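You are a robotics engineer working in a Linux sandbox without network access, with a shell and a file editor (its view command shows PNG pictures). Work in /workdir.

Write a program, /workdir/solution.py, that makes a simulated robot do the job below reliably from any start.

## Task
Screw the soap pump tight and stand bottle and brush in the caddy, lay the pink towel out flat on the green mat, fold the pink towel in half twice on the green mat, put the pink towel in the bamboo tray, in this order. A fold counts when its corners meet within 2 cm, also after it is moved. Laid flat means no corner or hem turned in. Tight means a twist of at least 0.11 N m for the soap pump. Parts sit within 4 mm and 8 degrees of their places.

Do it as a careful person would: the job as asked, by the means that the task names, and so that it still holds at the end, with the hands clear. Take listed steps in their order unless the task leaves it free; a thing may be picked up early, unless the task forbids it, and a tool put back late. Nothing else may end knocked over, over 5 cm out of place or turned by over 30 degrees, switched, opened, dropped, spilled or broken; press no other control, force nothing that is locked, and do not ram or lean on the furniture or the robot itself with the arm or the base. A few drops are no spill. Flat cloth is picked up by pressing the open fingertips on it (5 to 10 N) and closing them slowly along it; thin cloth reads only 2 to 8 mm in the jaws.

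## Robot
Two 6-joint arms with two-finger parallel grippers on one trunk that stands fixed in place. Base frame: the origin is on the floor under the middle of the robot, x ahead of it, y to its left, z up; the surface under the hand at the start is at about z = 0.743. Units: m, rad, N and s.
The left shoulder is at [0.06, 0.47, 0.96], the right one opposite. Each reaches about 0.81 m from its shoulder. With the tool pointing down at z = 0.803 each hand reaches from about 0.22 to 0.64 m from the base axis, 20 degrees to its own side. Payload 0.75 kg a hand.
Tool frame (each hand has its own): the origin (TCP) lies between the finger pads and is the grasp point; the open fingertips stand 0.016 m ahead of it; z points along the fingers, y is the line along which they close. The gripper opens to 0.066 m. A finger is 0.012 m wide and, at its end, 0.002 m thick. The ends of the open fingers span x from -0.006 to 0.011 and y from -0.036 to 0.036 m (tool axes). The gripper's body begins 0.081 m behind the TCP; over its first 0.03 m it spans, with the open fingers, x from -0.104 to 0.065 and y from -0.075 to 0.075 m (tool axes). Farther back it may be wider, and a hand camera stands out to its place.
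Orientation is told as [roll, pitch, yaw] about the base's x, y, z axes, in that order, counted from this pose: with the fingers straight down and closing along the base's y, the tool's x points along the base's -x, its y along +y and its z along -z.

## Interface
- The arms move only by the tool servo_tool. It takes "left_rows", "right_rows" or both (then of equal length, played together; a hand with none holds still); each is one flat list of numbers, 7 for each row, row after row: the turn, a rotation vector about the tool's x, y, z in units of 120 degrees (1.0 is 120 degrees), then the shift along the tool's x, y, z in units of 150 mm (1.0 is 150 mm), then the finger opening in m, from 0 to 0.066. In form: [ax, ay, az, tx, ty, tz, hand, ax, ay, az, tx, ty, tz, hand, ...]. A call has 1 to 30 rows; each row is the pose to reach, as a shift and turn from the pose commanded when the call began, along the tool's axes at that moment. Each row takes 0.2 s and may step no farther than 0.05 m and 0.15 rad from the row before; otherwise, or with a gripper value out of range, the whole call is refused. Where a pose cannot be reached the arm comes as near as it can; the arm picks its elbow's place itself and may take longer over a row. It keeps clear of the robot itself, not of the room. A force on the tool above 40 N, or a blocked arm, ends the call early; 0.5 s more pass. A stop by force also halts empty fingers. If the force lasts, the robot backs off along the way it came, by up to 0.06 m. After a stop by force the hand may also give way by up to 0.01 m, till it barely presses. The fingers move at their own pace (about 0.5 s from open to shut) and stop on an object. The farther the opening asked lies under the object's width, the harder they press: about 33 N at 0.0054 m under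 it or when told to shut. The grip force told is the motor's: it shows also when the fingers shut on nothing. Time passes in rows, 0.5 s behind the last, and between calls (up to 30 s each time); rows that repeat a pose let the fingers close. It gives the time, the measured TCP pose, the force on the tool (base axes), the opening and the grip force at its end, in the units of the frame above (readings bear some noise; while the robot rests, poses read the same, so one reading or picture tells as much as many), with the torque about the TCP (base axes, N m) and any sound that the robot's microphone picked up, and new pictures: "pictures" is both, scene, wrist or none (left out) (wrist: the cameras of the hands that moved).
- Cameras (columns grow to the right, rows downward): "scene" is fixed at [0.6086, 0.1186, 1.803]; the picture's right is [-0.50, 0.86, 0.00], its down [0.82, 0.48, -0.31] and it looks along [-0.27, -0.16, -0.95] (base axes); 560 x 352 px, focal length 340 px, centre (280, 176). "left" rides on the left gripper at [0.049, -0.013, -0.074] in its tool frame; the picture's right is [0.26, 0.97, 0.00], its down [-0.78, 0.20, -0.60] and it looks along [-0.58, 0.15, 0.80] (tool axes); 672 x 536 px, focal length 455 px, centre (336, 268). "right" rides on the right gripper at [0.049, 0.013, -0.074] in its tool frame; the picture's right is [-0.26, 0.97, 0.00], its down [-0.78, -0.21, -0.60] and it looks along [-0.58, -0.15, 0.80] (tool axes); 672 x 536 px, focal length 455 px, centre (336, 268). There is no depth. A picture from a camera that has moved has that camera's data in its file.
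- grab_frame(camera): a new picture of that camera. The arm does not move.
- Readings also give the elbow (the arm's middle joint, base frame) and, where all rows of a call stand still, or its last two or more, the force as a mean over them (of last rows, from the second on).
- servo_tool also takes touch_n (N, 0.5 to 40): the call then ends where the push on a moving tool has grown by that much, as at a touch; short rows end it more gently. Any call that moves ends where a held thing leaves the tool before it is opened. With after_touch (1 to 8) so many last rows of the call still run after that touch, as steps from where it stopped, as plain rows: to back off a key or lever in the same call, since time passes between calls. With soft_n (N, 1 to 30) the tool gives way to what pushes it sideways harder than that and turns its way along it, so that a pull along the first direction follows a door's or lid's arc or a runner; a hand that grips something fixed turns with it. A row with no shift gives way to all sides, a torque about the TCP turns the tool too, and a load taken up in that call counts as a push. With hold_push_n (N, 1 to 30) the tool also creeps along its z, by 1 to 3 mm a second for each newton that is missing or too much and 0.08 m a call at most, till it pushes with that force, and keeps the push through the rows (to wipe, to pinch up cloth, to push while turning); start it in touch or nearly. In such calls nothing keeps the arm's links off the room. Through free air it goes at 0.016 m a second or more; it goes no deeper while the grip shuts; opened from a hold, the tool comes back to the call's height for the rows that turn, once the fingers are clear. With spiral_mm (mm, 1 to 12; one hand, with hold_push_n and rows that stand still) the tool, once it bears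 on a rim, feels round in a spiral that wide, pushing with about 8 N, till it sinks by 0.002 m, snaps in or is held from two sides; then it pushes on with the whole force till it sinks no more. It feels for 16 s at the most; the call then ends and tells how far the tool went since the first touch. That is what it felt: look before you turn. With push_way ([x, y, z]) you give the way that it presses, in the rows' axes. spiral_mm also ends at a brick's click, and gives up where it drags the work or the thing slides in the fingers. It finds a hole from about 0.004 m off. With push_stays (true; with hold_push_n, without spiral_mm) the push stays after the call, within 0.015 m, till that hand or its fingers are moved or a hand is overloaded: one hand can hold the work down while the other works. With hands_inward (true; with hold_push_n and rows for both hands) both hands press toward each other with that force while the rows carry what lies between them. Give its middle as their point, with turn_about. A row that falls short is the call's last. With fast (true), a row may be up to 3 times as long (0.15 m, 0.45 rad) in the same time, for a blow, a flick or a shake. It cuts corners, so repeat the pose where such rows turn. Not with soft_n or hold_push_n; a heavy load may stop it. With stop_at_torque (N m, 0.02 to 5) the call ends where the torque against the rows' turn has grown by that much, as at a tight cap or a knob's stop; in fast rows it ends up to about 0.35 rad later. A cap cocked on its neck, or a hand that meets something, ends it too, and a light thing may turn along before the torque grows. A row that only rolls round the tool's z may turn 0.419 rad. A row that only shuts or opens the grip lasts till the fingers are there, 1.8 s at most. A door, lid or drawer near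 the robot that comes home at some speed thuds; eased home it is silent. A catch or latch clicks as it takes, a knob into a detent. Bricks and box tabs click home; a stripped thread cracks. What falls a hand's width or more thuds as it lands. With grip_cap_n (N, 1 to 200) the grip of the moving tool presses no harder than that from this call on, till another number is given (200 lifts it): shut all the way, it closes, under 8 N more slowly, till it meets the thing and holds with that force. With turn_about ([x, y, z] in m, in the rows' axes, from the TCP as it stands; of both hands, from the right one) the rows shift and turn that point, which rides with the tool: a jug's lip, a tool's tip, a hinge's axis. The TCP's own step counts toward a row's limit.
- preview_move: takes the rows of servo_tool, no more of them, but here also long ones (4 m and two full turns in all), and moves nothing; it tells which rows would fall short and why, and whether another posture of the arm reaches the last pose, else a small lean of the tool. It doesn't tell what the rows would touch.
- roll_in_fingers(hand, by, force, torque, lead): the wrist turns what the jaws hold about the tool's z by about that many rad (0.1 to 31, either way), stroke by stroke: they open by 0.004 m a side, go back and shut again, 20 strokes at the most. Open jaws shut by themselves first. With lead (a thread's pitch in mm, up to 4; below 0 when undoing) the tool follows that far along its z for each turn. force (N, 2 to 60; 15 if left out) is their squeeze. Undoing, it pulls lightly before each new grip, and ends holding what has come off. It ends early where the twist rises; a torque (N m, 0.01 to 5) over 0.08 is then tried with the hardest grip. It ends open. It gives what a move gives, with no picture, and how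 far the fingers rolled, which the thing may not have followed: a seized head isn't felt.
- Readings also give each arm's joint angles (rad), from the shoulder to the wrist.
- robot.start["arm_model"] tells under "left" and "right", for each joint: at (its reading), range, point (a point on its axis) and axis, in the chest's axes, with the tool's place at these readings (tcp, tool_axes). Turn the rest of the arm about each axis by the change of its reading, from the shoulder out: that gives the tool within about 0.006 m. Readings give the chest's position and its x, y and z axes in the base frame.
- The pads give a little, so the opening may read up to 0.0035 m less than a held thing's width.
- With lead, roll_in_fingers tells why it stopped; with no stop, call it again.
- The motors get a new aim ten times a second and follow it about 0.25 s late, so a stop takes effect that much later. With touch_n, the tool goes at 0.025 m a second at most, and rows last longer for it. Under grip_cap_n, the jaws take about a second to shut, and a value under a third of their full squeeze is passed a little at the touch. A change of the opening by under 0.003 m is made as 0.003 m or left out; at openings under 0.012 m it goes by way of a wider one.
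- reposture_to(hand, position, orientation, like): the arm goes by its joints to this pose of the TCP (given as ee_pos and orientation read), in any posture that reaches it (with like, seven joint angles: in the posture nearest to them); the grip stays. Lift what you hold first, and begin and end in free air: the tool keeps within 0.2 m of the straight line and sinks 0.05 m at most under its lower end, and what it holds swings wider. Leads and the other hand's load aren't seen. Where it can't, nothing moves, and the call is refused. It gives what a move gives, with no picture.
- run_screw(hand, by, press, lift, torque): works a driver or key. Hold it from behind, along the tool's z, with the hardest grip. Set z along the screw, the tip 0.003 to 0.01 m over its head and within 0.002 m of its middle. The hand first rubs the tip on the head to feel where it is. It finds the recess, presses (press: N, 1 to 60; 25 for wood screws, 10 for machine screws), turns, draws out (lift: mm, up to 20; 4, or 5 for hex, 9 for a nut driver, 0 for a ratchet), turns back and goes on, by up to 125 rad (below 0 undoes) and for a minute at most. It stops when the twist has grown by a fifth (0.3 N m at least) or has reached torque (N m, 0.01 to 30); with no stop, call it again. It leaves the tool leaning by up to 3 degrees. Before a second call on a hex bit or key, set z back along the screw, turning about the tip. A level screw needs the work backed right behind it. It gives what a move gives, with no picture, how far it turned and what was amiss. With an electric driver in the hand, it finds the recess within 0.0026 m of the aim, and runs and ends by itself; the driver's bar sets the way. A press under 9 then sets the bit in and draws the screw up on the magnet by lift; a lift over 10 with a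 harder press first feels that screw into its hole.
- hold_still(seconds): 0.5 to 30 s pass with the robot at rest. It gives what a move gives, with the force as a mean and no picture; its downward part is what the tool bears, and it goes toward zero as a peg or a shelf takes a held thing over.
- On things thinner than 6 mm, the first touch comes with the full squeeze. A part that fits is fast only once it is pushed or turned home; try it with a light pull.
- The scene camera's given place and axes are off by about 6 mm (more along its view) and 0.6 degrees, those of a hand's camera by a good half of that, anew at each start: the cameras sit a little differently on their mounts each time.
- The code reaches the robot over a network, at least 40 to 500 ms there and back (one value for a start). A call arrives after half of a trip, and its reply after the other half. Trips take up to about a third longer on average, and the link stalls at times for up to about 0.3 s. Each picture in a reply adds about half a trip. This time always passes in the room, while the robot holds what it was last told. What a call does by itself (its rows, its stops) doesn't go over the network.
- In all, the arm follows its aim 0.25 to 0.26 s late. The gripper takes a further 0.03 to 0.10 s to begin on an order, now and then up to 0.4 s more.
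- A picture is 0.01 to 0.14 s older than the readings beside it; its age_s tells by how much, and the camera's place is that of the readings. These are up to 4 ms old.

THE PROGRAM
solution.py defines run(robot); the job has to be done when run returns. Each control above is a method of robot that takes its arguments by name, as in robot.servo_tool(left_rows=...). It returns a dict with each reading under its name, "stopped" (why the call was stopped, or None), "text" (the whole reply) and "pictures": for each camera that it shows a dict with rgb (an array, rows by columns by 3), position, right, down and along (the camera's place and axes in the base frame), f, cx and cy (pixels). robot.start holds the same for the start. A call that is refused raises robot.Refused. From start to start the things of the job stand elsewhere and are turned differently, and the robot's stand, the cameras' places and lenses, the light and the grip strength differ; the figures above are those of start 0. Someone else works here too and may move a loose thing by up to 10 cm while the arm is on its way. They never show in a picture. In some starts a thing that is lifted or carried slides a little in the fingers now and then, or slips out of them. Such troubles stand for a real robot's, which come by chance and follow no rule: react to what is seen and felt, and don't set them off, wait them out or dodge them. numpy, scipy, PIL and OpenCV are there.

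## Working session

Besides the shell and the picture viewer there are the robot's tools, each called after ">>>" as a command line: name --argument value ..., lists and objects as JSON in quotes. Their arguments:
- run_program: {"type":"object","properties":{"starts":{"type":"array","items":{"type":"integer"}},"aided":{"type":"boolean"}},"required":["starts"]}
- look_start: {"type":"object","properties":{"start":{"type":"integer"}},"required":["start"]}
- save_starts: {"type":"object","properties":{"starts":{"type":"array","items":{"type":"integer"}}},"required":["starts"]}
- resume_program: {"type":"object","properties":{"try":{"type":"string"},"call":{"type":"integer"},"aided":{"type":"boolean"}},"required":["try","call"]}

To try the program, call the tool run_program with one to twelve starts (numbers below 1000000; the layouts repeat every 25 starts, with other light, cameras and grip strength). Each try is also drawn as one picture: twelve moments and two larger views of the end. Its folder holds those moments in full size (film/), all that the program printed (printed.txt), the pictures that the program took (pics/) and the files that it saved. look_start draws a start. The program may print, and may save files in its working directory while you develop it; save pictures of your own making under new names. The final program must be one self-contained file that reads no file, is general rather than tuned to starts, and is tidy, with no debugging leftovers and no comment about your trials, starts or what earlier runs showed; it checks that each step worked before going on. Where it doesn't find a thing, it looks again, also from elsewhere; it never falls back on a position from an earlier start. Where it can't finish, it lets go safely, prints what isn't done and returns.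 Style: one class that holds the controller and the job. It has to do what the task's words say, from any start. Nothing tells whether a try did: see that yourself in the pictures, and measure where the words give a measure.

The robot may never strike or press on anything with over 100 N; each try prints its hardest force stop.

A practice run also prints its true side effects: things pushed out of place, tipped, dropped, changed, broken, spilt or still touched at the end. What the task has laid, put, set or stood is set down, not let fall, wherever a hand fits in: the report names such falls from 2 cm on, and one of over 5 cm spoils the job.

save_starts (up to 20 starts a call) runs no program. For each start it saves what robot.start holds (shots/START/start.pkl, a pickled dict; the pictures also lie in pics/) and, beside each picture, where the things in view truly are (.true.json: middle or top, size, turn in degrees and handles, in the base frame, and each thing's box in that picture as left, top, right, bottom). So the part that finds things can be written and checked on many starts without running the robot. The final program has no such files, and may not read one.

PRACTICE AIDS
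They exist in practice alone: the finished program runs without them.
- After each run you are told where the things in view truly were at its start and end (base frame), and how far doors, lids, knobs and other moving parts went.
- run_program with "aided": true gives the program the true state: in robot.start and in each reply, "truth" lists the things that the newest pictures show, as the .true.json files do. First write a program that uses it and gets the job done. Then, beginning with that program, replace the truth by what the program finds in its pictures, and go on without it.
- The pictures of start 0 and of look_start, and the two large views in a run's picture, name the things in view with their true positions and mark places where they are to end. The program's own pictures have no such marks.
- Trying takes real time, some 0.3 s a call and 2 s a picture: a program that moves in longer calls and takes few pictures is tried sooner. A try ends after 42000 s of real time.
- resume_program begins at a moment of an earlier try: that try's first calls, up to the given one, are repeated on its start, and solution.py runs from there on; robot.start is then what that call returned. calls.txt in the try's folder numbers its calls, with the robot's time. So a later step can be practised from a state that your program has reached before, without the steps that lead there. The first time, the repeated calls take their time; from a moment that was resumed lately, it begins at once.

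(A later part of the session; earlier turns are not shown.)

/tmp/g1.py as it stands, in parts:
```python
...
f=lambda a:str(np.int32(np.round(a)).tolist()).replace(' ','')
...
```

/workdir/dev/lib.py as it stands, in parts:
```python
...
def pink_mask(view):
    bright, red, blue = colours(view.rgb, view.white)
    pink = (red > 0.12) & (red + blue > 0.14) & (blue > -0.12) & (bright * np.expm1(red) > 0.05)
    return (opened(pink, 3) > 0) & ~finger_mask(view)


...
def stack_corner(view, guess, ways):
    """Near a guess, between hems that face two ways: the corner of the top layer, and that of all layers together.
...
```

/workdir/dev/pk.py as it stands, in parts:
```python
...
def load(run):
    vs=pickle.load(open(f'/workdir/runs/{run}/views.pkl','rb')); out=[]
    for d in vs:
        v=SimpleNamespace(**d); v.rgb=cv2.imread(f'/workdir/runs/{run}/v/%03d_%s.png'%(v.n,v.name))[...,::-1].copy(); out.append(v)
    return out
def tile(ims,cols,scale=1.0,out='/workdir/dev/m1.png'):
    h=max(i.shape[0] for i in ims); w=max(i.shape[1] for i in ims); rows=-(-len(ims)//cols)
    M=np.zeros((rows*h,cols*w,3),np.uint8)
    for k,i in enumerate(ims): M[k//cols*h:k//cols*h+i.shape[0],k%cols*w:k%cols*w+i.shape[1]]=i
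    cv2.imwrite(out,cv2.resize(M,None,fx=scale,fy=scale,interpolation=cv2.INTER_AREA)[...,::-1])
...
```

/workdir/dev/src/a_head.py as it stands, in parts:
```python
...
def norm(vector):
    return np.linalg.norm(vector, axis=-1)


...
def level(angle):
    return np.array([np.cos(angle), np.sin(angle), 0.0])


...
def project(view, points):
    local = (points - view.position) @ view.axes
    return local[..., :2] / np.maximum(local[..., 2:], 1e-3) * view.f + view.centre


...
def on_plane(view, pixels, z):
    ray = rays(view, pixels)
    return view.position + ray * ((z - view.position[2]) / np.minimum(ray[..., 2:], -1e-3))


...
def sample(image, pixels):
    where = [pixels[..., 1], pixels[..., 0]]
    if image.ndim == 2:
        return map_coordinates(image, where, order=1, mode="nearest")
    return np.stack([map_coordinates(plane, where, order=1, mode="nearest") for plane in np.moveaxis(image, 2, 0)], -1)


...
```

```bash
cd /tmp
for f in g1.py p3.py p4.py q1.py q2.py q3.py; do echo "--- $f"; cat $f; done; cat /workdir/dev/pk.py; cat /workdir/dev/build.sh
```

```text
--- g1.py
import re,glob,sys,ast,numpy as np
f=lambda a:str(np.int32(np.round(a)).tolist()).replace(' ','')
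def marks(r):
    out=[]
    for l in open(r+'/log.txt'):
        m=re.match(r'\[ *([\d.]+)\] (\S+) ?(.*)',l)
        if not m: continue
        if m[2].startswith('@'):
            C,T,W=ast.literal_eval(m[3]); out.append((m[2][1:],float(m[1]),np.array(C),{h:np.array(t) for h,t in T.items()},W))
        else: out.append((m[2],float(m[1]),m[3]))
    return out
if __name__=='__main__':
  for r in sorted(glob.glob('/workdir/runs/%s_*'%sys.argv[1])):
    M=marks(r); order=None
    for i,m in enumerate(M):
        if m[0]=='order': order=ast.literal_eval(m[2])
        if m[0]=='shift' and m[2].startswith('2'):
            chk=[x for x in M[:i] if x[0]=='check'][-1]; seq=[]
            for x in M[i:]:
                if x[0] in('shut','lifted','over','pinned','opened','check'): seq.append(x)
                if x[0]=='check': break
            if len(seq)<6: continue
            sh=ast.literal_eval(m[2][m[2].index('{'):]); print(r[-3:],m[2][2:m[2].index('{')])
            for h,t,b in (('left',2,3),('right',1,0)):
                C0=chk[2][order]; s=''
                for x in seq:
                    C=x[2][order]
                    s+=' %s T%s B%s'%(x[0][:3],f(np.r_[(C[t]-C0[t])[:2],C[t,2]-743]),f(np.r_[(C[b]-C0[b])[:2],C[b,2]-743])) if x[0] in('shut','over','opened','check') else ''
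                print('   ',h[0],'want',f(sh[h]),'z0',f(C0[[t,b],2]-743),'w',seq[1][4][h],s)
--- p3.py
import sys,re,glob,ast; sys.path.insert(0,'/workdir/dev')
from pk import *
ims=[]
for r in sorted(glob.glob('/workdir/runs/027_*')):
    L=[l for l in open(r+'/log.txt') if 'gap tray' in l]
    if not L: continue
    vs=pickle.load(open(r+'/views.pkl','rb'))
    for l in L:
        n=int(l.split('gap tray')[1].split()[0]); top=np.array(ast.literal_eval(l[l.index('[['):])[0])/1000
        k=next(i for i in range(n+1,n+5) if vs[i]['name']=='right'); v=SimpleNamespace(**vs[k]); im=cv2.imread(r+'/v/%03d_right.png'%k)[...,::-1]
        x,y=np.int32(project(v,top)); im=cv2.copyMakeBorder(im,200,200,200,200,0)[y+200-70:y+200+70,x+200-150:x+200+70]
        im=cv2.resize(np.clip(im*1.4,0,255).astype(np.uint8),None,fx=2,fy=2,interpolation=cv2.INTER_CUBIC); cv2.putText(im,r[-3:]+' %d'%k,(5,20),0,.7,(255,255,0),2); ims.append(im)
tile(ims,3,1)
--- p4.py
import sys,re,glob,ast; sys.path.insert(0,'/workdir/dev'); sys.path.insert(0,'/tmp')
from pk import *
from g1 import f
ims=[]
for r in sorted(glob.glob('/workdir/runs/027_*')):
    L=[l for l in open(r+'/log.txt') if 'gap tray' in l or '] order' in l]
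    vs=pickle.load(open(r+'/views.pkl','rb'))
    for l in L:
        if 'order' in l: order=ast.literal_eval(l.split('order')[1]); continue
        n=int(l.split('gap tray')[1].split()[0]); top,outer=[np.array(a)/1000 for a in ast.literal_eval(l[l.index('[['):])[:2]]
        k=next(i for i in range(n+1,n+5) if vs[i]['name']=='right'); v=SimpleNamespace(**vs[k]); v.rgb=cv2.imread(r+'/v/%03d_right.png'%k)[...,::-1].copy()
        C=np.array([t for t in vs[n+1]['truth'] if t['name']=='pink towel'][0]['own_corners'])[order]
        st=np.arange(-.06,.03,.0005); P=at_height(outer,.749)+st[:,None,None]*level(0)+st[:,None]*level(-np.pi/2)
        px=project(v,P); m=sample(pink_mask(v).astype(np.float32),px)>.5; Q=P[m&(st[:,None]>-.04)]-outer
        s=''
        for kk in(2,3,4):
            b=Q[np.argsort(Q@[1,-kk,0])[-5:]].mean(0); s+=' k%d %s'%(kk,f(b[:2]*1000))
        print(r[-3:],'true-outer',f((C-outer)*1000*[1,1,0]+C*[0,0,1000]-[0,0,749]),s)
        im=np.clip(sample(v.rgb.astype(np.float32),px)*1.3,0,255).astype(np.uint8); im[~m]//=2; im=cv2.resize(im,None,fx=2,fy=2)
        for c,col in zip(C,[(0,0,255),(0,200,200),(255,255,0),(255,255,255)]): cv2.circle(im,(int((-(c-outer)[1]+.06)*4000),int(((c-outer)[0]+.06)*4000)),3,col,-1)
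        cv2.putText(im,r[-3:],(5,20),0,.7,(255,255,0),2); ims.append(im)
tile(ims,4,1)
--- q1.py
import sys,time; sys.path.insert(0,'/workdir/dev')
from pk import *
import lib
def test(run,shape,name,ns=None,zc=.054):
    vs=pickle.load(open(f'/workdir/runs/{run}/views.pkl','rb'))
    for d in vs:
        if ns and d['n'] not in ns: continue
        T=[t for t in d['truth'] or [] if t['name']==name]
        if not T or d['mat'] is None or d['white'] is None: continue
        v=SimpleNamespace(**d); v.rgb=cv2.imread(f'/workdir/runs/{run}/v/%03d_%s.png'%(v.n,v.name))[...,::-1].copy(); t0=time.time()
        p=find(v,shape,d['mat'],False,True); t=T[0]
        print(run,v.n,v.name,'true tilt',t['tilt'],'yaw',t['yaw'],'px',np.int32(project(v,np.array(t['centre']))),'NONE' if p is None else ('up' if stands(p) else 'lying %.0f'%np.degrees(heading(p[1][:,2])))+' err %s'%np.round((placed(p,zc*UP)-t['centre'])*1000),[('U' if stands(q) else 'L')+'%.2f/%.2f'%(o,k) for o,q,k in find.fits],'%.1fs'%(time.time()-t0))
if __name__=='__main__':
    test('027_start219',BOTTLE,'soap bottle',range(10,30))
    test('021_start4',BRUSH,'nail brush',range(48,68),.033)
--- q2.py
import sys,time; sys.path.insert(0,'/workdir/dev')
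from pk import *
ims=[]
for run,ns,shape,name,zc,hd in (('027_start219',(17,19,23,28),BOTTLE,'soap bottle',.054,-84),('021_start4',(55,58),BRUSH,'nail brush',.033,-10)):
  vs=pickle.load(open(f'/workdir/runs/{run}/views.pkl','rb'))
  for n in ns:
    d=vs[n]; v=SimpleNamespace(**d); v.rgb=cv2.imread(f'/workdir/runs/{run}/v/%03d_%s.png'%(v.n,v.name))[...,::-1].copy()
    t=[t for t in d['truth'] if t['name']==name][0]; R=about_z(np.radians(hd))@about_y(np.pi/2); p=(np.array(t['centre'])-R@[0,0,zc]+([0,-.003,0] if shape is BOTTLE else [.005,-.009,0]),R)
    p,q=fit_outline(v,shape,p,ON_TABLE); print(n,q)
    c=project(v,placed(p,zc*UP)); S=160 if v.name!='scene' else 60; k=480/S
    crop=lambda im:cv2.resize(cv2.getRectSubPix(im,(S,S),tuple(map(float,c))),(480,480),interpolation=cv2.INTER_CUBIC)
    im=crop(v.rgb); pts,_=contour(v,[placed(p,x) for x in parts_in_view(shape,p)])
    for x in (project(v,pts)-c)*k+240: cv2.circle(im,tuple(np.int32(x)),1,(0,255,255),-1)
    b,r,bl=colours(v.rgb,v.white,.7); M=np.dstack([opened(m,5 if v.name!='scene' else 3)*255 for m in (shape.masks(b,r,bl)*2)[:3]]).astype(np.uint8)
    ims+=[im,crop(M)]
tile(ims,4,.75)
--- q3.py
import sys,time,glob,importlib.util; sys.path.insert(0,'/workdir/dev')
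from pk import *
import lib
src=''.join(open(f).read() for f in sorted(glob.glob('/tmp/src_027/[a-y]_*.py'))); old=type(sys)('old'); exec(src,old.__dict__)
n=0
for run in sorted(glob.glob('/workdir/runs/027_*'))[int(sys.argv[1])::2]:
    vs=pickle.load(open(run+'/views.pkl','rb'))
    for d in vs[:75]:
        if d['mat'] is None or d['white'] is None or d['name']=='right': continue
        v=SimpleNamespace(**d); v.rgb=cv2.imread(run+'/v/%03d_%s.png'%(v.n,v.name))[...,::-1].copy(); T={t['name']:t for t in d['truth'] or []}
        on='soap pump' in T and T['soap pump']['centre'][2]>.84
        for sh,name in (('DISPENSER' if on else 'BOTTLE','soap bottle'),('BRUSH','nail brush'),('PUMP','soap pump'),('CADDY','stone caddy')):
            t=T.get(name)
            if not t or t['centre'][2]>{'BRUSH':.778,'PUMP':.77}.get(sh,.799) or (sh in('PUMP','CADDY') and v.n%4): continue
            a=old.find(v,getattr(old,sh),d['mat']); b=find(v,getattr(lib,sh),d['mat']); n+=1
            if (a is None)!=(b is None) or (a is not None and not alike(a,b,.002,.1)):
                zc={'BRUSH':.033,'PUMP':.02,'CADDY':.017}.get(sh,.054); e=lambda p:p and ('U' if stands(p) else 'L',np.round((placed(p,zc*UP)-t['centre'])*1000))
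                print(run[-3:],v.n,v.name,sh,'tilt',t['tilt'],'px',np.int32(project(v,np.array(t['centre']))),'old',e(a),'new',e(b),[('U' if stands(q) else 'L')+'%.2f/%.2f'%(o,k) for o,q,k in find.fits],flush=True)
print(n)
import sys,pickle,cv2,numpy as np
sys.path.insert(0,'/workdir/dev')
from lib import *
def load(run):
    vs=pickle.load(open(f'/workdir/runs/{run}/views.pkl','rb')); out=[]
    for d in vs:
        v=SimpleNamespace(**d); v.rgb=cv2.imread(f'/workdir/runs/{run}/v/%03d_%s.png'%(v.n,v.name))[...,::-1].copy(); out.append(v)
    return out
def tile(ims,cols,scale=1.0,out='/workdir/dev/m1.png'):
    h=max(i.shape[0] for i in ims); w=max(i.shape[1] for i in ims); rows=-(-len(ims)//cols)
    M=np.zeros((rows*h,cols*w,3),np.uint8)
    for k,i in enumerate(ims): M[k//cols*h:k//cols*h+i.shape[0],k%cols*w:k%cols*w+i.shape[1]]=i
    cv2.imwrite(out,cv2.resize(M,None,fx=scale,fy=scale,interpolation=cv2.INTER_AREA)[...,::-1])
def mm(v): return np.round(np.asarray(v)*1000,1)
#!/bin/bash
# build.sh [experiment]  -> solution.py
cd /workdir/dev
for f in /workdir/runs/*/cal_*.pkl; do [ -f "$f" ] && cp -n "$f" cal/$(basename $f | sed 's/^cal_//'); done
cat src/[a-y]_*.py > lib.py
cat lib.py src/z_run.py | python3 strip.py > final.py
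if [ -n "$1" ]; then cat lib.py devbase.py exp/$1.py > ../solution.py; else cp final.py ../solution.py; fi
python3 -m py_compile final.py ../solution.py && echo built $1 $(date)
```

```bash
cd /workdir/dev; cat src/a_head.py src/j_motion.py
```

```text
"""Screws the pump on the soap bottle, fills the caddy, then spreads, folds and stows the towel."""
from contextlib import suppress
from itertools import combinations
from types import SimpleNamespace

import cv2
import numpy as np
from scipy.ndimage import (binary_dilation, binary_fill_holes, gaussian_filter, gaussian_filter1d,
                           gaussian_gradient_magnitude, map_coordinates)
from scipy.optimize import least_squares
from scipy.spatial.transform import Rotation

STEPS = ("screw the soap pump tight", "stand the bottle in the caddy", "stand the brush in the caddy",
         "lay the towel out flat", "fold the towel twice", "put the towel in the tray")
HANDS = ("left", "right")
SIDE = {"left": 1.0, "right": -1.0}
UP = np.array([0.0, 0.0, 1.0])
DOWNWARD = np.diag([-1.0, 1.0, -1.0])
OPEN = 0.066
TIP = 0.0165                # fingertips ahead of the TCP
PAD_X = 0.0025              # middle of the pads along the tool's x
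TABLE_Z, MAT_Z = 0.740, 0.743
MAT_HALF = np.array([0.185, 0.26])
TRAY_HALF = np.array([0.145, 0.105])
TOWEL = np.array([0.297, 0.435])
LAYER = 0.006               # thickness of the towel
INSET = 0.018               # of a grip from the corner of the towel
FINGERTIP = np.array([0.0035, 0.0, TIP])
TIGHT = 0.21                # N m on the wrist: the twist that is asked for, and the joint's own friction
PRESS = 0.005               # aiming this far under a surface presses it with about 7 N
SAFE_Z = 0.94               # above everything on the table
PLATFORM_X, PLATFORM_Z = 0.175, 0.84
BASE_RADIUS = 0.1           # kept free round each shoulder
CELL = 0.002                # of the map of the table
GRID = np.stack(np.meshgrid(np.arange(0.17, 0.87, CELL), np.arange(-0.64, 0.46, CELL), 0.0, indexing="ij"), -1)[:, :, 0]

# Straight edges of a finger as the hand's camera sees them (tool axes, y counted from the pad).
FINGER_EDGES = np.array([[[-1.25, 0.0, 16.5], [-21.7, 5.67, -40.0]],
                         [[-1.25, 0.0, 16.5], [2.8, 0.0, 16.7]],
                         [[8.42, 2.24, 16.9], [16.0, 17.8, -20.0]]]) / 1000
# Joint angles from which a hand's camera sees several edges of the mat.
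SURVEY_POSTURES = np.array([[1.0, -0.3, 2.3, 0.0, 0.5, 2.0], [0.3, 0.6, 0.8, 0.9, 1.6, 1.5],
                            [1.1, -0.3, 2.3, -0.8, 1.0, 0.0], [0.0, 0.5, 1.4, 0.6, 1.9, -1.1],
                            [0.1, -0.7, 2.5, 0.5, 0.7, -2.6]])
PARK_POSTURE = np.array([-0.5, -0.45, 1.95, 0.0, 1.55, 0.0])
# Spots on the mat that suit the arms' reach: for the bottle, for whatever lies, and for small things that stand.
BOTTLE_SPOT, LYING_SPOT, STANDING_SPOT = np.array([[0.31, 0.03, MAT_Z], [0.35, 0.175, MAT_Z], [0.45, 0.11, MAT_Z]])


# ---------------------------------------------------------------- geometry

def turn(vector):
    return cv2.Rodrigues(np.asarray(vector, float))[0]


def turn_of(matrix):
    return Rotation.from_matrix(matrix).as_rotvec()


def turn_between(first, second):
    axis = np.cross(first, second)
    return unit(axis) * np.arctan2(norm(axis), first @ second)


def resampled(rows, count):
    """So many rows in even steps along these, without the first."""
    times = np.linspace(0, len(rows) - 1, count + 1)[1:]
    return np.array([np.interp(times, np.arange(len(rows)), column) for column in rows.T]).T


def about_z(angle):
    c, s = np.cos(angle), np.sin(angle)
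    return np.array([[c, -s, 0], [s, c, 0], [0, 0, 1]])


def about_y(angle):
    c, s = np.cos(angle), np.sin(angle)
    return np.array([[c, 0, s], [0, 1, 0], [-s, 0, c]])


def norm(vector):
    return np.linalg.norm(vector, axis=-1)


def unit(vector):
    return vector / (norm(vector)[..., None] + 1e-12)


def wrap(angle, period=2 * np.pi):
    return (angle + period / 2) % period - period / 2


def heading(vector):
    return np.arctan2(vector[1], vector[0])


def level(angle):
    return np.array([np.cos(angle), np.sin(angle), 0.0])


def at_height(point, z):
    return np.array([point[0], point[1], z])


def tool_axes(yaw, lean=0.0, toward=None):
    """Fingers down and turned by yaw, then swung by lean toward a heading (default: the yaw)."""
    toward = yaw if toward is None else toward
    return turn(lean * level(toward - np.pi / 2)) @ about_z(yaw) @ DOWNWARD


def leanings(yaw, out, most):
    """Tool axes that face along a heading or against it, each after its cost. They lean outward, or along the heading."""
    return [(lean + 20 * flip + 0.1 * k, tool_axes(yaw + flip * np.pi, np.radians(lean), toward))
            for lean in range(0, most, 4) for flip in (0, 1) for k, toward in enumerate((out, yaw, yaw + np.pi))]


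def arm_links(model, chest):
    """Link lengths and joint senses of an arm, from the robot's own description."""
    points, axes, angles = np.array(model["point"]), np.array(model["axis"]), np.array(model["at"])
    upper, fore, hand = points[3] - points[1], points[5] - points[3], model["tcp"] - points[5]
    sense = np.sign([axes[0, 2], 1, 1, axes[4] @ fore, 1, axes[6] @ hand])
    bend = np.arctan2(upper @ level(angles[0] * sense[0]), upper[2]) - angles[1]
    return SimpleNamespace(shoulder=points[1] + chest, upper=norm(upper), bend=bend, fore=norm(fore),
                           hand=norm(hand), sense=sense, limits=np.delete(model["range"], 2, 0))


def arm_points(links, joints):
    """Elbow, wrist, TCP and tool axes at these joint angles."""
    a = joints * links.sense
    waist = about_z(a[0])
    elbow = links.shoulder + links.upper * (waist @ about_y(a[1] + links.bend))[:, 2]
    forearm = waist @ about_y(a[1] + a[2])
    wrist = elbow + links.fore * forearm[:, 2]
    axes = forearm @ about_z(a[3]) @ about_y(a[4]) @ about_z(a[5])
    return elbow, wrist, wrist + links.hand * axes[:, 2], axes


def forward(links, joints):
    return arm_points(links, joints)[2:]


def inverse(links, position, axes, near, margin=0.0):
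    """The joint angles nearest to `near` that give this pose; None where there are none."""
    reach = position - links.hand * axes[:, 2] - links.shoulder
    radius, span = np.hypot(reach[0], reach[1]), norm(reach)
    cosine = (links.upper ** 2 + span ** 2 - links.fore ** 2) / (2 * links.upper * span)
    if abs(cosine) > 1:
        return None
    upper = np.arctan2(radius, reach[2]) - np.arccos(cosine)
    fore = np.arctan2(radius - links.upper * np.sin(upper), reach[2] - links.upper * np.cos(upper))
    rest = (about_z(heading(reach)) @ about_y(fore)).T @ axes
    options = []
    for flip in (1, -1):
        roll = np.arctan2(flip * rest[1, 2], flip * rest[0, 2])
        pitch = flip * np.arccos(np.clip(rest[2, 2], -1, 1))
        spin = heading(((about_z(roll) @ about_y(pitch)).T @ rest)[:, 0])
        joints = links.sense * [heading(reach), upper - links.bend, fore - upper + links.bend, roll, pitch, spin]
        if np.all(joints > links.limits[:, 0] + margin) and np.all(joints < links.limits[:, 1] - margin):
            options.append(joints)
    return min(options, key=lambda joints: norm(joints - near), default=None)


def sag_and_friction(links, joints):
    """How far each soft joint hangs from its command, and half the width of its friction band."""
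    elbow, wrist, tcp, _ = arm_points(links, joints)
    out = level(joints[0] * links.sense[0])
    r_elbow, r_wrist, r_tcp = ((point - links.shoulder) @ out for point in (elbow, wrist, tcp))
    on_shoulder = 7.6 * r_elbow + 7.6 * r_wrist + 3.9 * r_tcp
    on_elbow = 7.6 * (r_wrist - r_elbow) + 3.9 * (r_tcp - r_elbow)
    sag = np.array([0, 3.4 * on_shoulder, 1.5 * on_elbow, 0, 0, 0])
    band = np.array([3, 3 + 2.2 * abs(on_shoulder), 5 + 2 * abs(on_elbow), 4, 6, 4])
    return sag / 1000, band / 1000


# ---------------------------------------------------------------- pictures

def project(view, points):
    local = (points - view.position) @ view.axes
    return local[..., :2] / np.maximum(local[..., 2:], 1e-3) * view.f + view.centre


def rays(view, pixels):
    flat = (np.asarray(pixels, float) - view.centre) / view.f
    return np.concatenate([flat, np.ones(flat.shape[:-1] + (1,))], -1) @ view.axes.T


def on_plane(view, pixels, z):
    ray = rays(view, pixels)
    return view.position + ray * ((z - view.position[2]) / np.minimum(ray[..., 2:], -1e-3))


def shifted(view, change):
    """The view with its camera moved and turned by a small change (base axes)."""
    return SimpleNamespace(**{**vars(view), "position": view.position + change[:3],
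                              "axes": turn(change[3:6]) @ view.axes})


def sample(image, pixels):
    where = [pixels[..., 1], pixels[..., 0]]
    if image.ndim == 2:
        return map_coordinates(image, where, order=1, mode="nearest")
    return np.stack([map_coordinates(plane, where, order=1, mode="nearest") for plane in np.moveaxis(image, 2, 0)], -1)


def within(image, pixels, border=2):
    return np.all((pixels >= border) & (pixels <= np.array(image.shape[1::-1]) - 1 - border), axis=-1)


def colours(rgb, white=1.0, blur=0.8):
    """Brightness, redness and blueness (both as logarithms against green) of a picture."""
    image = (cv2.GaussianBlur(rgb.astype(np.float32), (0, 0), blur) + 2) / np.float32(white)
    return image[..., 1], np.log(image[..., 0] / image[..., 1]), np.log(image[..., 2] / image[..., 1])


def opened(mask, size):
    return cv2.morphologyEx(mask.astype(np.uint8), cv2.MORPH_OPEN, np.ones((size, size), np.uint8))


def blobs(mask, least):
    """The connected parts of a mask with at least so many pixels, the largest first."""
    count, labels, stats, _ = cv2.connectedComponentsWithStats(mask.astype(np.uint8))
    order = sorted(range(1, count), key=lambda k: -stats[k, cv2.CC_STAT_AREA])
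    return [labels == k for k in order if stats[k, cv2.CC_STAT_AREA] >= least]


def outline(mask):
    contours = cv2.findContours(mask.astype(np.uint8), cv2.RETR_EXTERNAL, cv2.CHAIN_APPROX_NONE)[0]
    return max(contours, key=len)[:, 0].astype(float)


def peak_places(profiles):
    """For each row, where its highest value lies, to a fraction of a sample."""
    best = np.clip(np.argmax(profiles, 1), 1, profiles.shape[1] - 2)
    before, top, after = (profiles[np.arange(len(best)), best + k] for k in (-1, 0, 1))
    return best + np.clip(0.5 * (before - after) / np.minimum(before - 2 * top + after, -1e-9), -1, 1)


def green_mask(rgb):
    bright, red, blue = colours(rgb, blur=1.0)
    return opened((red + blue < -0.28) & (red < -0.08) & (red > -0.55) & (blue < -0.04) & (bright > 28), 5)


def mat_border(rgb, reach):
    """Pixels on the border between the green mat and the table, and the table's colour there."""
    image = cv2.GaussianBlur(rgb.astype(np.float32), (0, 0), 1.0) + 2
    steps = np.linspace(-reach, reach, 21)
    pixels, table = [np.zeros((0, 2))], [np.zeros((0, 3))]
    for part in blobs(green_mask(rgb), 1500):
        border = gaussian_filter1d(outline(part), 3, axis=0, mode="wrap")
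        normal = unit(np.roll(border, -3, 0) - np.roll(border, 3, 0))[::5, ::-1] * [-1, 1]
        lines = border[::5, None] + normal[:, None] * steps[:, None]
        seen = sample(image, lines)
        inner, outer = seen[:, :3, 0].mean(1), seen[:, -4:].mean(1)
        good = within(rgb, lines).all(1) & (outer[:, 0] > 1.6 * inner) & (outer.max(1) < 1.3 * outer.min(1))
        place = (peak_places(np.gradient(seen[..., 0], axis=1)) - 10) * reach / 10
        pixels.append((border[::5] + normal * place[:, None])[good])
        table.append(outer[good])
    return np.vstack(pixels), np.vstack(table)


def mat_corners(mat):
    flat = np.array([[-1, -1], [1, -1], [1, 1], [-1, 1]]) * MAT_HALF @ about_z(mat[2])[:2, :2].T + mat[:2]
    return np.c_[flat, np.full(4, MAT_Z)]


def border_misfit(view, pixels, mat):
    """Distance in pixels from each border pixel to the nearest edge of the mat."""
    corners = mat_corners(mat) - view.position
    planes = np.cross(corners, np.roll(corners, -1, 0))
    misfit = rays(view, pixels) @ (planes / norm((planes @ view.axes)[:, :2])[:, None]).T * view.f
    return misfit[np.arange(len(misfit)), np.argmin(np.abs(misfit), 1)]


def finger_edges(opening):
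    edges = FINGER_EDGES + [0, opening / 2, 0]
    return np.vstack([edges, edges * [1, -1, 1]])


def fit_mount(camera, image):
    """Corrects a hand camera's place in the tool frame from the open fingers' outline in a picture."""
    edges, change = finger_edges(OPEN), np.zeros(6)
    which = np.repeat(np.arange(6), [40, 8, 40] * 2)
    along = np.concatenate([np.linspace(0.1, 1, 40), np.linspace(0.3, 1.6, 8), np.linspace(0.1, 1, 40)] * 2)
    points = edges[which, 0] + (edges[which, 1] - edges[which, 0]) * along[:, None]
    inside = np.array([[0.004, sign * (OPEN / 2 + 0.003), -0.005] for sign in np.repeat([1, -1], 3)])

    def lines(view):
        ends = project(view, edges)
        normal = unit(ends[:, 1] - ends[:, 0])[:, ::-1] * [-1, 1]
        return ends[:, 0], normal * np.sign(np.sum((ends[:, 0] - project(view, inside)) * normal, 1))[:, None]

    for reach in (50, 20, 6, 3):
        view = shifted(camera, change)
        steps = np.arange(-reach, reach + 0.1, 0.5)
        start, normal = project(view, points), lines(view)[1][which]
        across = start[:, None] + normal[:, None] * steps[:, None]
        seen = sample(image, across)
        rise = np.gradient(np.log(seen + 10) if reach > 6 else seen, axis=1)
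        good = within(image, start, 8) & (seen[:, -1] > 1.3 * seen.min(1))
        found = start + normal * (peak_places(rise) * 0.5 - reach)[:, None]

        def misfit(x):
            origin, outward = lines(shifted(camera, x))
            distance = np.sum((found - origin[which]) * outward[which], 1)
            return np.r_[distance[good], x / ([0.006] * 3 + [0.008] * 3)]

        change = least_squares(misfit, change, loss="soft_l1" if reach > 6 else "cauchy",
                               f_scale=max(reach / 20, 0.5), x_scale=0.002).x
    return shifted(camera, change)


class Job:
    """The controller of both arms, and the steps of the job."""

    def __init__(self, robot):
        self.robot = robot
        self.reading = robot.start
        self.arm = {hand: self.describe_arm(hand) for hand in HANDS}
        self.white = {}
        self.scene_error = np.zeros(6)
        self.mat = None
        self.things = {}
        self.held = None
        self.cargo = None
        self.retrying = False
        self.laid_by = -1
        self.steps_done = 0

    def describe_arm(self, hand):
        start, side = self.robot.start, SIDE[hand]
        links = arm_links(start["arm_model"][hand], np.array(start["chest position"]))
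        joints = np.delete(start[hand + "_joint angles"], 2)
        right, along = unit(np.array([0.2558 * side, 0.9667, 0])), unit(np.array([-0.577, 0.1526 * side, 0.8024]))
        picture = start["pictures"][hand]
        camera = SimpleNamespace(position=np.array([0.0485, -0.013 * side, -0.074]),
                                 axes=np.c_[right, np.cross(along, right), along], f=picture["f"],
                                 centre=np.array([picture["cx"], picture["cy"]]) - 0.5)
< truncated lines 338-361 >
...nd + "_grip_width"]

    def solve(self, hand, position, axes, near=None, margin=0.11):
        arm = self.arm[hand]
        return inverse(arm.links, position, axes, arm.goal if near is None else near, margin)

    def posture(self, hand, position, axes):
        """The joint angles for a pose with the wrist bent the usual way."""
        joints = self.solve(hand, position, axes, PARK_POSTURE)
        if joints is None:
            raise RuntimeError(f"the {hand} hand cannot reach {np.round(position, 3)}")
        return joints

    def outward(self, hand, point):
        return heading(point - self.arm[hand].links.shoulder)

    def within_reach(self, hand, position, axes):
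        links = self.arm[hand].links
        slack = links.upper + links.fore - norm(position - links.hand * axes[:, 2] - links.shoulder)
        return slack > 0.015 and self.solve(hand, position, axes) is not None

    # ------------------------------------------------------------ moving

    def line(self, hand, position, axes=None, step=0.035, start=None):
        """Joint angles along a straight line to a pose."""
        joints = self.arm[hand].goal if start is None else start
        origin, first = forward(self.arm[hand].links, joints)
        swing = np.zeros(3) if axes is None else turn_of(axes @ first.T)
        count = 1 + int(max(norm(position - origin) / step, norm(swing) / (3.5 * step)))
        path = []
        for share in np.arange(1, count + 1) / count:
            joints = self.solve(hand, origin + share * (position - origin), turn(share * swing) @ first, joints, 0.06)
            if joints is None:
                raise RuntimeError(f"the {hand} hand cannot reach {np.round(position, 3)}")
            path.append(joints)
        return path

    def arc(self, hand, joints, step=0.04, start=None):
        """Joint angles along a straight line in joint space."""
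        first = self.arm[hand].goal if start is None else start
        poses = [forward(self.arm[hand].links, first + share * (joints - first)) for share in np.linspace(0, 1, 9)]
        pace = max(max(norm(b[0] - a[0]) / step, norm(turn_of(b[1] @ a[1].T)) / (3.4 * step))
                   for a, b in zip(poses, poses[1:]))
        count = 1 + int(max(8 * pace, np.abs(joints - first).max() / 0.25))
        return list(first + np.arange(1, count + 1)[:, None] / count * (joints - first))

    def commands(self, hand, path):
        """The joint commands that make the sagging, sticking joints follow a path."""
        arm = self.arm[hand]
        previous, way, result = self.joints(hand), arm.way, []
        for joints in path:
            way = np.clip(way + (joints - previous) / 0.004, -1, 1)
            sag, band = sag_and_friction(arm.links, joints)
            bias = arm.bias[0] * (1 - way) / 2 + arm.bias[1] * (1 + way) / 2
            result.append(np.clip(joints - arm.offset - sag + way * band - bias,
                                  arm.links.limits[:, 0] + 0.01, arm.links.limits[:, 1] - 0.01))
            previous = joints
        arm.way = way
        return result

    def follow(self, paths, openings=None, free=True, **options):
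        """Plays joint paths of one or both hands together. Returns why the robot stopped, if it did."""
        count = max(len(path) for path in paths.values())
        tracks = {}
        for hand, path in paths.items():
            arm = self.arm[hand]
            path = list(path) + [path[-1]] * (count - len(path))
            wanted = np.broadcast_to((openings or {}).get(hand, arm.opening), count)
            tracks[hand] = np.c_[[arm.command] + self.commands(hand, path), np.r_[wanted[0], wanted]]
            arm.goal, arm.opening = path[-1], float(wanted[-1])
        stopped = self.play(tracks, **options)
        for hand in paths:
            arm = self.arm[hand]
            if stopped == "out of reach":
                arm.refused.append(self.goal(hand))
            if stopped:
                arm.goal = self.joints(hand)
            elif free:
                error = np.clip(self.joints(hand) - arm.goal, -0.03, 0.03) * (np.abs(arm.way) == 1)
                arm.bias = np.clip(arm.bias + error * np.where([arm.way < 0, arm.way > 0], 1.0, 0.4), -0.05, 0.05)
        return stopped

    def play(self, tracks, turn_limit=0.145, **options):
        """Sends tracks of joint commands and openings, split into steps and calls that the robot accepts."""
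        pieces = 1
        for hand, track in tracks.items():
            poses = [forward(self.arm[hand].links, row[:6]) for row in track]
            pieces = np.maximum(pieces, [1 + int(max(norm(b[0] - a[0]) / 0.048, norm(turn_of(b[1] @ a[1].T)) / turn_limit))
                                         for a, b in zip(poses, poses[1:])])
        times = np.concatenate([k + np.arange(1, n + 1) / n for k, n in enumerate(pieces)])
        for first in range(0, len(times), 30):
            sent, rows = {}, {}
            for hand, track in tracks.items():
                arm = self.arm[hand]
                sent[hand] = np.array([np.interp(times[first:first + 30], np.arange(len(track)), column)
                                       for column in track.T]).T
                origin, frame = forward(arm.links, arm.command)
                rows[hand + "_rows"] = []
                for row in sent[hand]:
                    position, axes = forward(arm.links, row[:6])
                    rows[hand + "_rows"] += np.r_[turn_of(frame.T @ axes) / np.radians(120),
                                                  (position - origin) @ frame / 0.15, np.clip(row[6], 0, OPEN)].tolist()
            self.reading = self.robot.servo_tool(**rows, **options)
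            stopped = self.reading["stopped"] or ("out of reach" if "out of reach" in self.reading["text"] else None)
            for hand in tracks:
                self.track_command(hand, sent[hand][:, :6], stopped)
            if stopped:
                return stopped
        return None

    def track_command(self, hand, sent, stopped):
        """Works out what the arm is now commanded to, also where a call ended early."""
        arm = self.arm[hand]
        if not stopped:
            arm.command = sent[-1]
            return
        joints = self.read_joints(hand)
        neutral = joints - sag_and_friction(arm.links, joints)[0]
        track = np.vstack([arm.command, sent])
        dense = np.vstack([np.linspace(a, b, 20) for a, b in zip(track, track[1:])])
        arm.command = dense[np.argmin(norm((dense - neutral) * [1, 1, 1, 0.3, 0.3, 0.3]))]
        arm.way, arm.bias, arm.sure = np.zeros(6), arm.bias - arm.bias.mean(0), False

    def resync(self, hand):
        """In free air, makes the arm's command exactly what the controller takes it to be."""
        arm = self.arm[hand]
        position, axes = forward(arm.links, arm.command)
        try:
            self.reading = self.robot.reposture_to(
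                hand=hand, position=position.tolist(), like=np.insert(arm.command, 2, 0).tolist(),
                orientation=Rotation.from_matrix(axes @ DOWNWARD).as_euler("xyz").tolist())
        except self.robot.Refused:
            return
        arm.bias, arm.sure = arm.bias - arm.bias.mean(0), True

    def move(self, hand, position, axes=None, opening=None, step=0.035, **options):
        return self.follow({hand: self.line(hand, position, axes, step)},
                           None if opening is None else {hand: opening}, **options)

    def swing(self, hand, position, axes, opening=None):
        """Goes to a pose through free air by the shortest way of the joints."""
        joints = self.posture(hand, position, axes)
        for _ in range(2):
            stopped = self.follow({hand: self.arc(hand, joints)}, None if opening is None else {hand: opening})
            if self.arm[hand].sure:
                break
            self.resync(hand)
        return stopped

    def travel(self, hand, position, axes, opening=None):
        """Goes to a pose over the top of whatever stands on the table."""
        here, frame = self.goal(hand)
        if norm((position - here)[:2]) < 0.03 and norm(turn_of(axes @ frame.T)) < 0.3 and self.arm[hand].sure:
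            return self.move(hand, position, axes, opening)
        if here[2] < SAFE_Z - 0.01:
            self.move(hand, self.pulled_in(hand, at_height(here, SAFE_Z), frame), step=0.045)
        self.swing(hand, self.pulled_in(hand, at_height(position, max(position[2], SAFE_Z)), axes), axes, opening)
        if position[2] < SAFE_Z:
            self.move(hand, position)

    def pulled_in(self, hand, position, axes):
        """A position, brought nearer to the shoulder if it is out of reach."""
        for pull in np.arange(0, 0.15, 0.005):
            nearer = position - pull * level(self.outward(hand, position))
            if self.within_reach(hand, nearer, axes):
                return nearer
        return position

    def settle(self, hand, sideways=0.001, upright=0.003, tries=6):
        """Nudges the command until the tool really stands at its goal."""
        for _ in range(tries):
            error = self.pose(hand)[0] - self.goal(hand)[0]
            if norm(error[:2]) < sideways and abs(error[2]) < upright:
                return
            self.follow({hand: [self.arm[hand].goal]})

    def set_fingers(self, hand, opening, rows=3, **options):
        """Moves the fingers and leaves the arm's command as it is."""
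        arm = self.arm[hand]
        arm.opening = opening
        self.play({hand: np.tile(np.r_[arm.command, opening], (rows + 1, 1))}, **options)
        return self.width(hand)

    def roll(self, hand, angle, pace=0.38, **options):
        """Turns only the last joint, clockwise as the hand sees it. Returns the angle turned, and any stop."""
        arm = self.arm[hand]
        sense, before = arm.links.sense[5], self.read_joints(hand)[5]
        track = np.tile(np.r_[arm.command, arm.opening], (2 + int(abs(angle) / pace), 1))
        track[:, 5] += np.linspace(0, angle * sense, len(track))
        stopped = self.play({hand: track}, 0.41, **options)
        arm.goal = np.r_[arm.goal[:5], self.joints(hand)[5]]
        return (self.read_joints(hand)[5] - before) * sense, stopped

    def roll_room(self, hand):
        """How far the last joint can still be turned back (negative) and on."""
        arm = self.arm[hand]
        return np.sort((arm.links.limits[5] + [0.12, -0.12] - arm.command[5]) * arm.links.sense[5])

    def park(self, *hands):
        for _ in range(2):
            if not self.follow({hand: self.arc(hand, PARK_POSTURE) for hand in hands}):
                return
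            for hand in hands:
                self.resync(hand)

    # ------------------------------------------------------------ cameras

    def hand_view(self, hand, joints):
        camera = self.arm[hand].camera
        position, axes = forward(self.arm[hand].links, joints)
        return SimpleNamespace(position=position + axes @ camera.position, axes=axes @ camera.axes,
                               f=camera.f, centre=camera.centre, name=hand)

    def look(self, name):
        """A new picture with its camera's corrected place."""
        reply = self.robot.grab_frame(camera=name)
        self.reading = {**self.reading, **reply}
        picture = reply["pictures"][name]
        if name == "scene":
            view = SimpleNamespace(position=np.array(picture["position"]), f=picture["f"], name=name,
                                   axes=np.c_[picture["right"], picture["down"], picture["along"]],
                                   centre=np.array([picture["cx"], picture["cy"]]) - 0.5)
            view = shifted(view, self.scene_error)
        else:
            view = self.hand_view(name, self.joints(name))
            view.opening, view.mount = self.width(name), self.arm[name].camera
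        view.rgb, view.white = picture["rgb"], self.white.get(name)
        return view

    def calibrate(self):
        """Finds the mat, the cameras' true places and the joints' zero errors from the mat's edges."""
        for hand in HANDS:
            self.resync(hand)
        self.follow({hand: self.line(hand, at_height(self.goal(hand)[0], 1.05)) for hand in HANDS},
                    dict.fromkeys(HANDS, OPEN))
        shots = {hand: [] for hand in HANDS}
        for posture in SURVEY_POSTURES:
            self.follow({hand: self.arc(hand, posture) + [posture] for hand in HANDS})
            for hand in HANDS:
                rgb = self.look(hand).rgb
                shots[hand].append((self.read_joints(hand), rgb, *mat_border(rgb, 5)))
        self.park(*HANDS)
        scene = self.look("scene")
        border, table = mat_border(scene.rgb, 3)
        if len(border) < 30:
            raise RuntimeError("the green mat is not in view")
        self.white["scene"] = np.median(table, 0)
        for hand in HANDS:
            table = np.vstack([shot[3] for shot in shots[hand]])
            self.white[hand] = np.median(table, 0)
            mean = np.mean([shot[1][..., 1] for shot in shots[hand]], 0, dtype=np.float32)
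            self.arm[hand].camera = fit_mount(self.arm[hand].camera, cv2.GaussianBlur(mean, (0, 0), 1))
        self.fit_arms(shots, scene, border)

    def fit_arms(self, shots, scene, border):
        flat = on_plane(scene, border, MAT_Z)[:, :2]
        middle, size, angle = cv2.minAreaRect(flat.astype(np.float32))
        first = np.r_[middle, wrap(np.radians(angle) + (size[0] > size[1]) * np.pi / 2, np.pi)]
        cameras = {hand: self.arm[hand].camera for hand in HANDS}
        spread = np.r_[[0.05] * 3, [0.008] * 3, [0.01] * 3,
                       ([0.02, 0.008, 0.008, 0.03, 0.03, 0.04] + [0.0003] * 3 + [0.002] * 3) * 2]

        def misfit(x):
            mat = first + x[:3]
            parts = [x / spread * 3, border_misfit(shifted(scene, x[3:9]), border, mat)]
            for hand, own in zip(HANDS, x[9:].reshape(2, 12)):
                self.arm[hand].camera = shifted(cameras[hand], own[6:])
                parts += [border_misfit(self.hand_view(hand, joints + own[:6]), pixels[::2], mat)
                          for joints, _, pixels, _ in shots[hand]]
            return np.concatenate(parts)

        def robust(x, scale):
            values = misfit(x)
            seen = values[len(x):]
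            return np.r_[values[:len(x)], np.sign(seen) * scale * np.sqrt(np.log1p((seen / scale) ** 2))]

        x = np.zeros(len(spread))
        for scale in (20, 5, 1.5):
            x = least_squares(robust, x, args=(scale,), x_scale=spread, max_nfev=12).x
        if np.median(np.abs(misfit(x))) > 1.5:
            raise RuntimeError("the cameras do not agree on where the mat is")
        self.mat, self.scene_error = first + x[:3], x[3:9]
        for hand, own in zip(HANDS, x[9:].reshape(2, 12)):
            self.arm[hand].offset = own[:6]
            self.arm[hand].goal = self.arm[hand].goal + own[:6]
```

```bash
cd /tmp; python3 p4.py; grep -l "gap tray\|@moved" /workdir/runs/*/log.txt | wc -l; grep -h "@moved" /workdir/runs/02[2-7]_*/log.txt | wc -l
```

```text
213 true-outer [[-2,3,5],[-3,2,10],[0,3,19],[-1,6,26]]  k2 [-1,9] k3 [-1,9] k4 [-1,9]
215 true-outer [[-20,6,0],[-6,15,11],[1,17,14],[-14,22,30]]  k2 [-21,6] k3 [-22,6] k4 [-22,6]
216 true-outer [[15,-11,15],[-4,52,24],[-74,272,-3],[-86,190,-3]]  k2 [26,12] k3 [26,12] k4 [26,12]
216 true-outer [[-26,0,3],[-17,3,5],[-9,-2,7],[-15,2,20]]  k2 [-1,11] k3 [-4,10] k4 [-19,6]
217 true-outer [[6,0,11],[-1,3,18],[1,8,30],[-3,16,40]]  k2 [7,11] k3 [6,11] k4 [3,10]
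218 true-outer [[-6,4,4],[-5,17,6],[4,14,9],[1,21,19]]  k2 [-10,8] k3 [-10,8] k4 [-10,8]
220 true-outer [[-10,10,7],[-13,-4,13],[-12,-2,19],[-26,-2,26]]  k2 [-4,19] k3 [-4,18] k4 [-4,18]
221 true-outer [[-185,50,6],[-13,-1,4],[-5,-1,13],[-16,1,23]]  k2 [-9,10] k3 [-10,10] k4 [-10,10]
222 true-outer [[0,9,4],[-6,16,12],[-5,11,22],[-6,4,23]]  k2 [-3,18] k3 [-4,18] k4 [-5,18]
223 true-outer [[-12,3,0],[-17,-5,15],[-10,5,26],[-18,4,31]]  k2 [-4,6] k3 [-4,6] k4 [-4,6]
22
51
```

View /workdir/dev/m1.png

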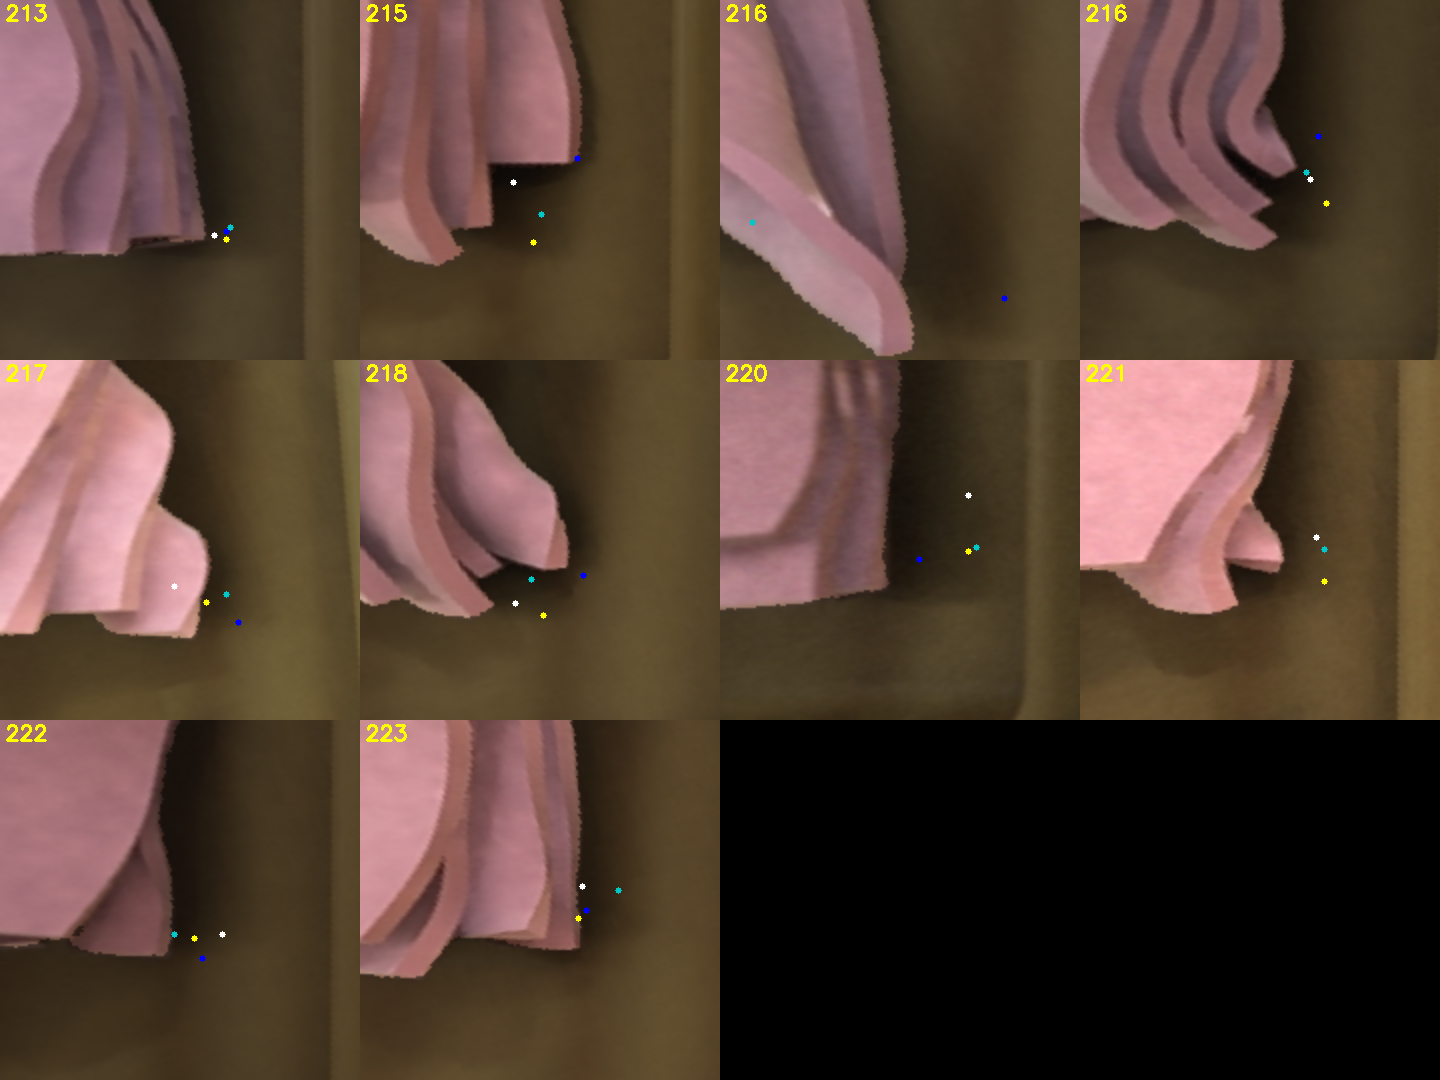

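```bash
cd /tmp; grep -h "gap tray\|@moved\|] order" /workdir/runs/025_start10[0-2]/log.txt | cut -c1-260; cat > /tmp/u1.py <<'E'
import sys,re,glob,ast; sys.path.insert(0,'/workdir/dev'); sys.path.insert(0,'/tmp')
from pk import *
from g1 import f
def cases():
  for r in sorted(glob.glob('/workdir/runs/02[57]_*')):
    L=[l for l in open(r+'/log.txt') if 'gap tray' in l or '] order' in l]
    vs=pickle.load(open(r+'/views.pkl','rb'))
    for l in L:
        if 'order' in l: order=ast.literal_eval(l.split('order')[1]); continue
        n=int(l.split('gap tray')[1].split()[0]); A=[np.array(a)/1000 for a in ast.literal_eval(l[l.index('[['):])]
        v=SimpleNamespace(**vs[n]); v.rgb=cv2.imread(r+'/v/%03d_right.png'%n)[...,::-1].copy()
        C=np.array([t for t in vs[n]['truth'] if t['name']=='pink towel'][0]['own_corners'])[order]
        yield r[-3:],v,A[2],C
if __name__=='__main__':
  ims=[]
  ways=np.array([level(0),level(-np.pi/2)])
  for name,v,corner,C in cases():
    try: top,outer=stack_corner(v,corner-.005*ways.sum(0),ways)
    except Exception as e: print(name,e); continue
    st=np.arange(-.06,.02,.0005); P=outer+st[:,None,None]*ways[0]+st[:,None]*ways[1]
    px=project(v,P); m=sample(pink_mask(v).astype(np.float32),px)>.5
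    tr=max(norm((a-b)[:2]) for a in C for b in C)*1000
    print(name,'true %.0f'%tr,'gap',f(ways@(outer-top)*1000),f((C-outer)@ways.T*1000))
    im=np.clip(sample(v.rgb.astype(np.float32),px)*1.3,0,255).astype(np.uint8); im[~m]//=2; im=cv2.resize(im,None,fx=1.75,fy=1.75)
    for c,col in zip([*C,top,outer],[(0,0,255),(0,200,200),(255,255,0),(255,255,255),(255,0,0),(0,255,0)]):
        q=ways@(on_plane(v,project(v,c),outer[2])-outer); cv2.circle(im,(int((q[1]+.06)*3500),int((q[0]+.06)*3500)),3,col,-1)
    cv2.putText(im,name+' %.0f'%tr,(5,20),0,.7,(255,255,0),2); ims.append(im)
  tile(ims,6,1)
E
python3 u1.py
```

```text
[321.6] order [3, 2, 1, 0]
[458.4] @moved [[[299.0, -60.0, 767.0], [299.0, -64.0, 761.0], [299.0, -65.0, 752.0], [459.0, 55.0, 753.0]], {'left': [269.3, 585.4, 1061.1], 'right': [268.4, -583.6, 1058.6]}, {'left': 36.7, 'right': 58.4}]
[140.2] order [3, 2, 1, 0]
[240.0] @moved [[[283.0, -75.0, 770.0], [285.0, -74.0, 758.0], [278.0, -69.0, 752.0], [396.0, 90.0, 746.0]], {'left': [268.3, 583.2, 1060.1], 'right': [271.2, -585.2, 1059.7]}, {'left': 36.7, 'right': 57.6}]
[406.1] order [2, 3, 0, 1]
[502.7] @moved [[[281.0, -67.0, 759.0], [287.0, -70.0, 773.0], [280.0, -54.0, 750.0], [275.0, -64.0, 754.0]], {'left': [271.7, 585.7, 1063.6], 'right': [267.4, -579.7, 1057.1]}, {'left': 37.1, 'right': 41.0}]
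[543.0] @moved [[[277.0, -65.0, 765.0], [279.0, -69.0, 771.0], [281.0, -54.0, 746.0], [277.0, -63.0, 756.0]], {'left': [269.2, 584.6, 1060.2], 'right': [270.8, -584.1, 1059.5]}, {'left': 37.1, 'right': 58.0}]
[576.5] @moved [[[270.0, -66.0, 767.0], [271.0, -72.0, 771.0], [274.0, -51.0, 746.0], [272.0, -62.0, 758.0]], {'left': [271.6, 586.2, 1065.6], 'right': [267.2, -583.7, 1057.6]}, {'left': 37.1, 'right': 58.3}]
[170.4] order [3, 2, 1, 0]
[271.6] @moved [[[272.0, -60.0, 771.0], [274.0, -60.0, 761.0], [276.0, -43.0, 746.0], [273.0, -34.0, 755.0]], {'left': [269.5, 584.0, 1060.8], 'right': [273.1, -584.1, 1059.8]}, {'left': 36.8, 'right': 38.7}]
[319.2] @moved [[[268.0, -64.0, 762.0], [279.0, -66.0, 760.0], [286.0, -64.0, 754.0], [288.0, -47.0, 749.0]], {'left': [269.9, 584.5, 1062.2], 'right': [265.9, -582.6, 1057.4]}, {'left': 36.8, 'right': 58.6}]
[356.7] @moved [[[268.0, -64.0, 768.0], [280.0, -62.0, 764.0], [286.0, -56.0, 758.0], [293.0, -41.0, 746.0]], {'left': [270.5, 582.5, 1061.9], 'right': [270.6, -585.2, 1061.9]}, {'left': 36.8, 'right': 57.9}]
[401.6] @moved [[[472.0, -480.0, 774.0], [468.0, -462.0, 769.0], [461.0, -455.0, 764.0], [441.0, -453.0, 750.0]], {'left': [268.3, 584.6, 1062.6], 'right': [265.7, -585.3, 1061.5]}, {'left': 36.8, 'right': 57.8}]
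213 true 4 gap [2,6] [[-2,-3],[-3,-2],[0,-3],[-1,-6]]
215 true 24 gap [15,21] [[-21,-5],[-7,-14],[0,-16],[-15,-21]]
216 true 297 gap [0,0] [[15,11],[-4,-52],[-74,-272],[-86,-190]]
216 true 17 gap [5,7] [[-26,0],[-17,-3],[-9,2],[-15,-2]]
217 true 18 gap [6,11] [[5,2],[-2,-1],[0,-6],[-4,-14]]
218 true 18 gap [1,21] [[-7,-4],[-6,-17],[3,-14],[0,-21]]
220 true 20 gap [20,0] [[-11,-10],[-14,4],[-13,2],[-27,2]]
221 true 187 gap [14,0] [[-185,-50],[-13,1],[-5,1],[-16,-1]]
222 true 12 gap [9,2] [[0,-9],[-6,-16],[-5,-11],[-6,-4]]
223 true 12 gap [12,5] [[-13,-3],[-18,5],[-11,-5],[-19,-4]]
```

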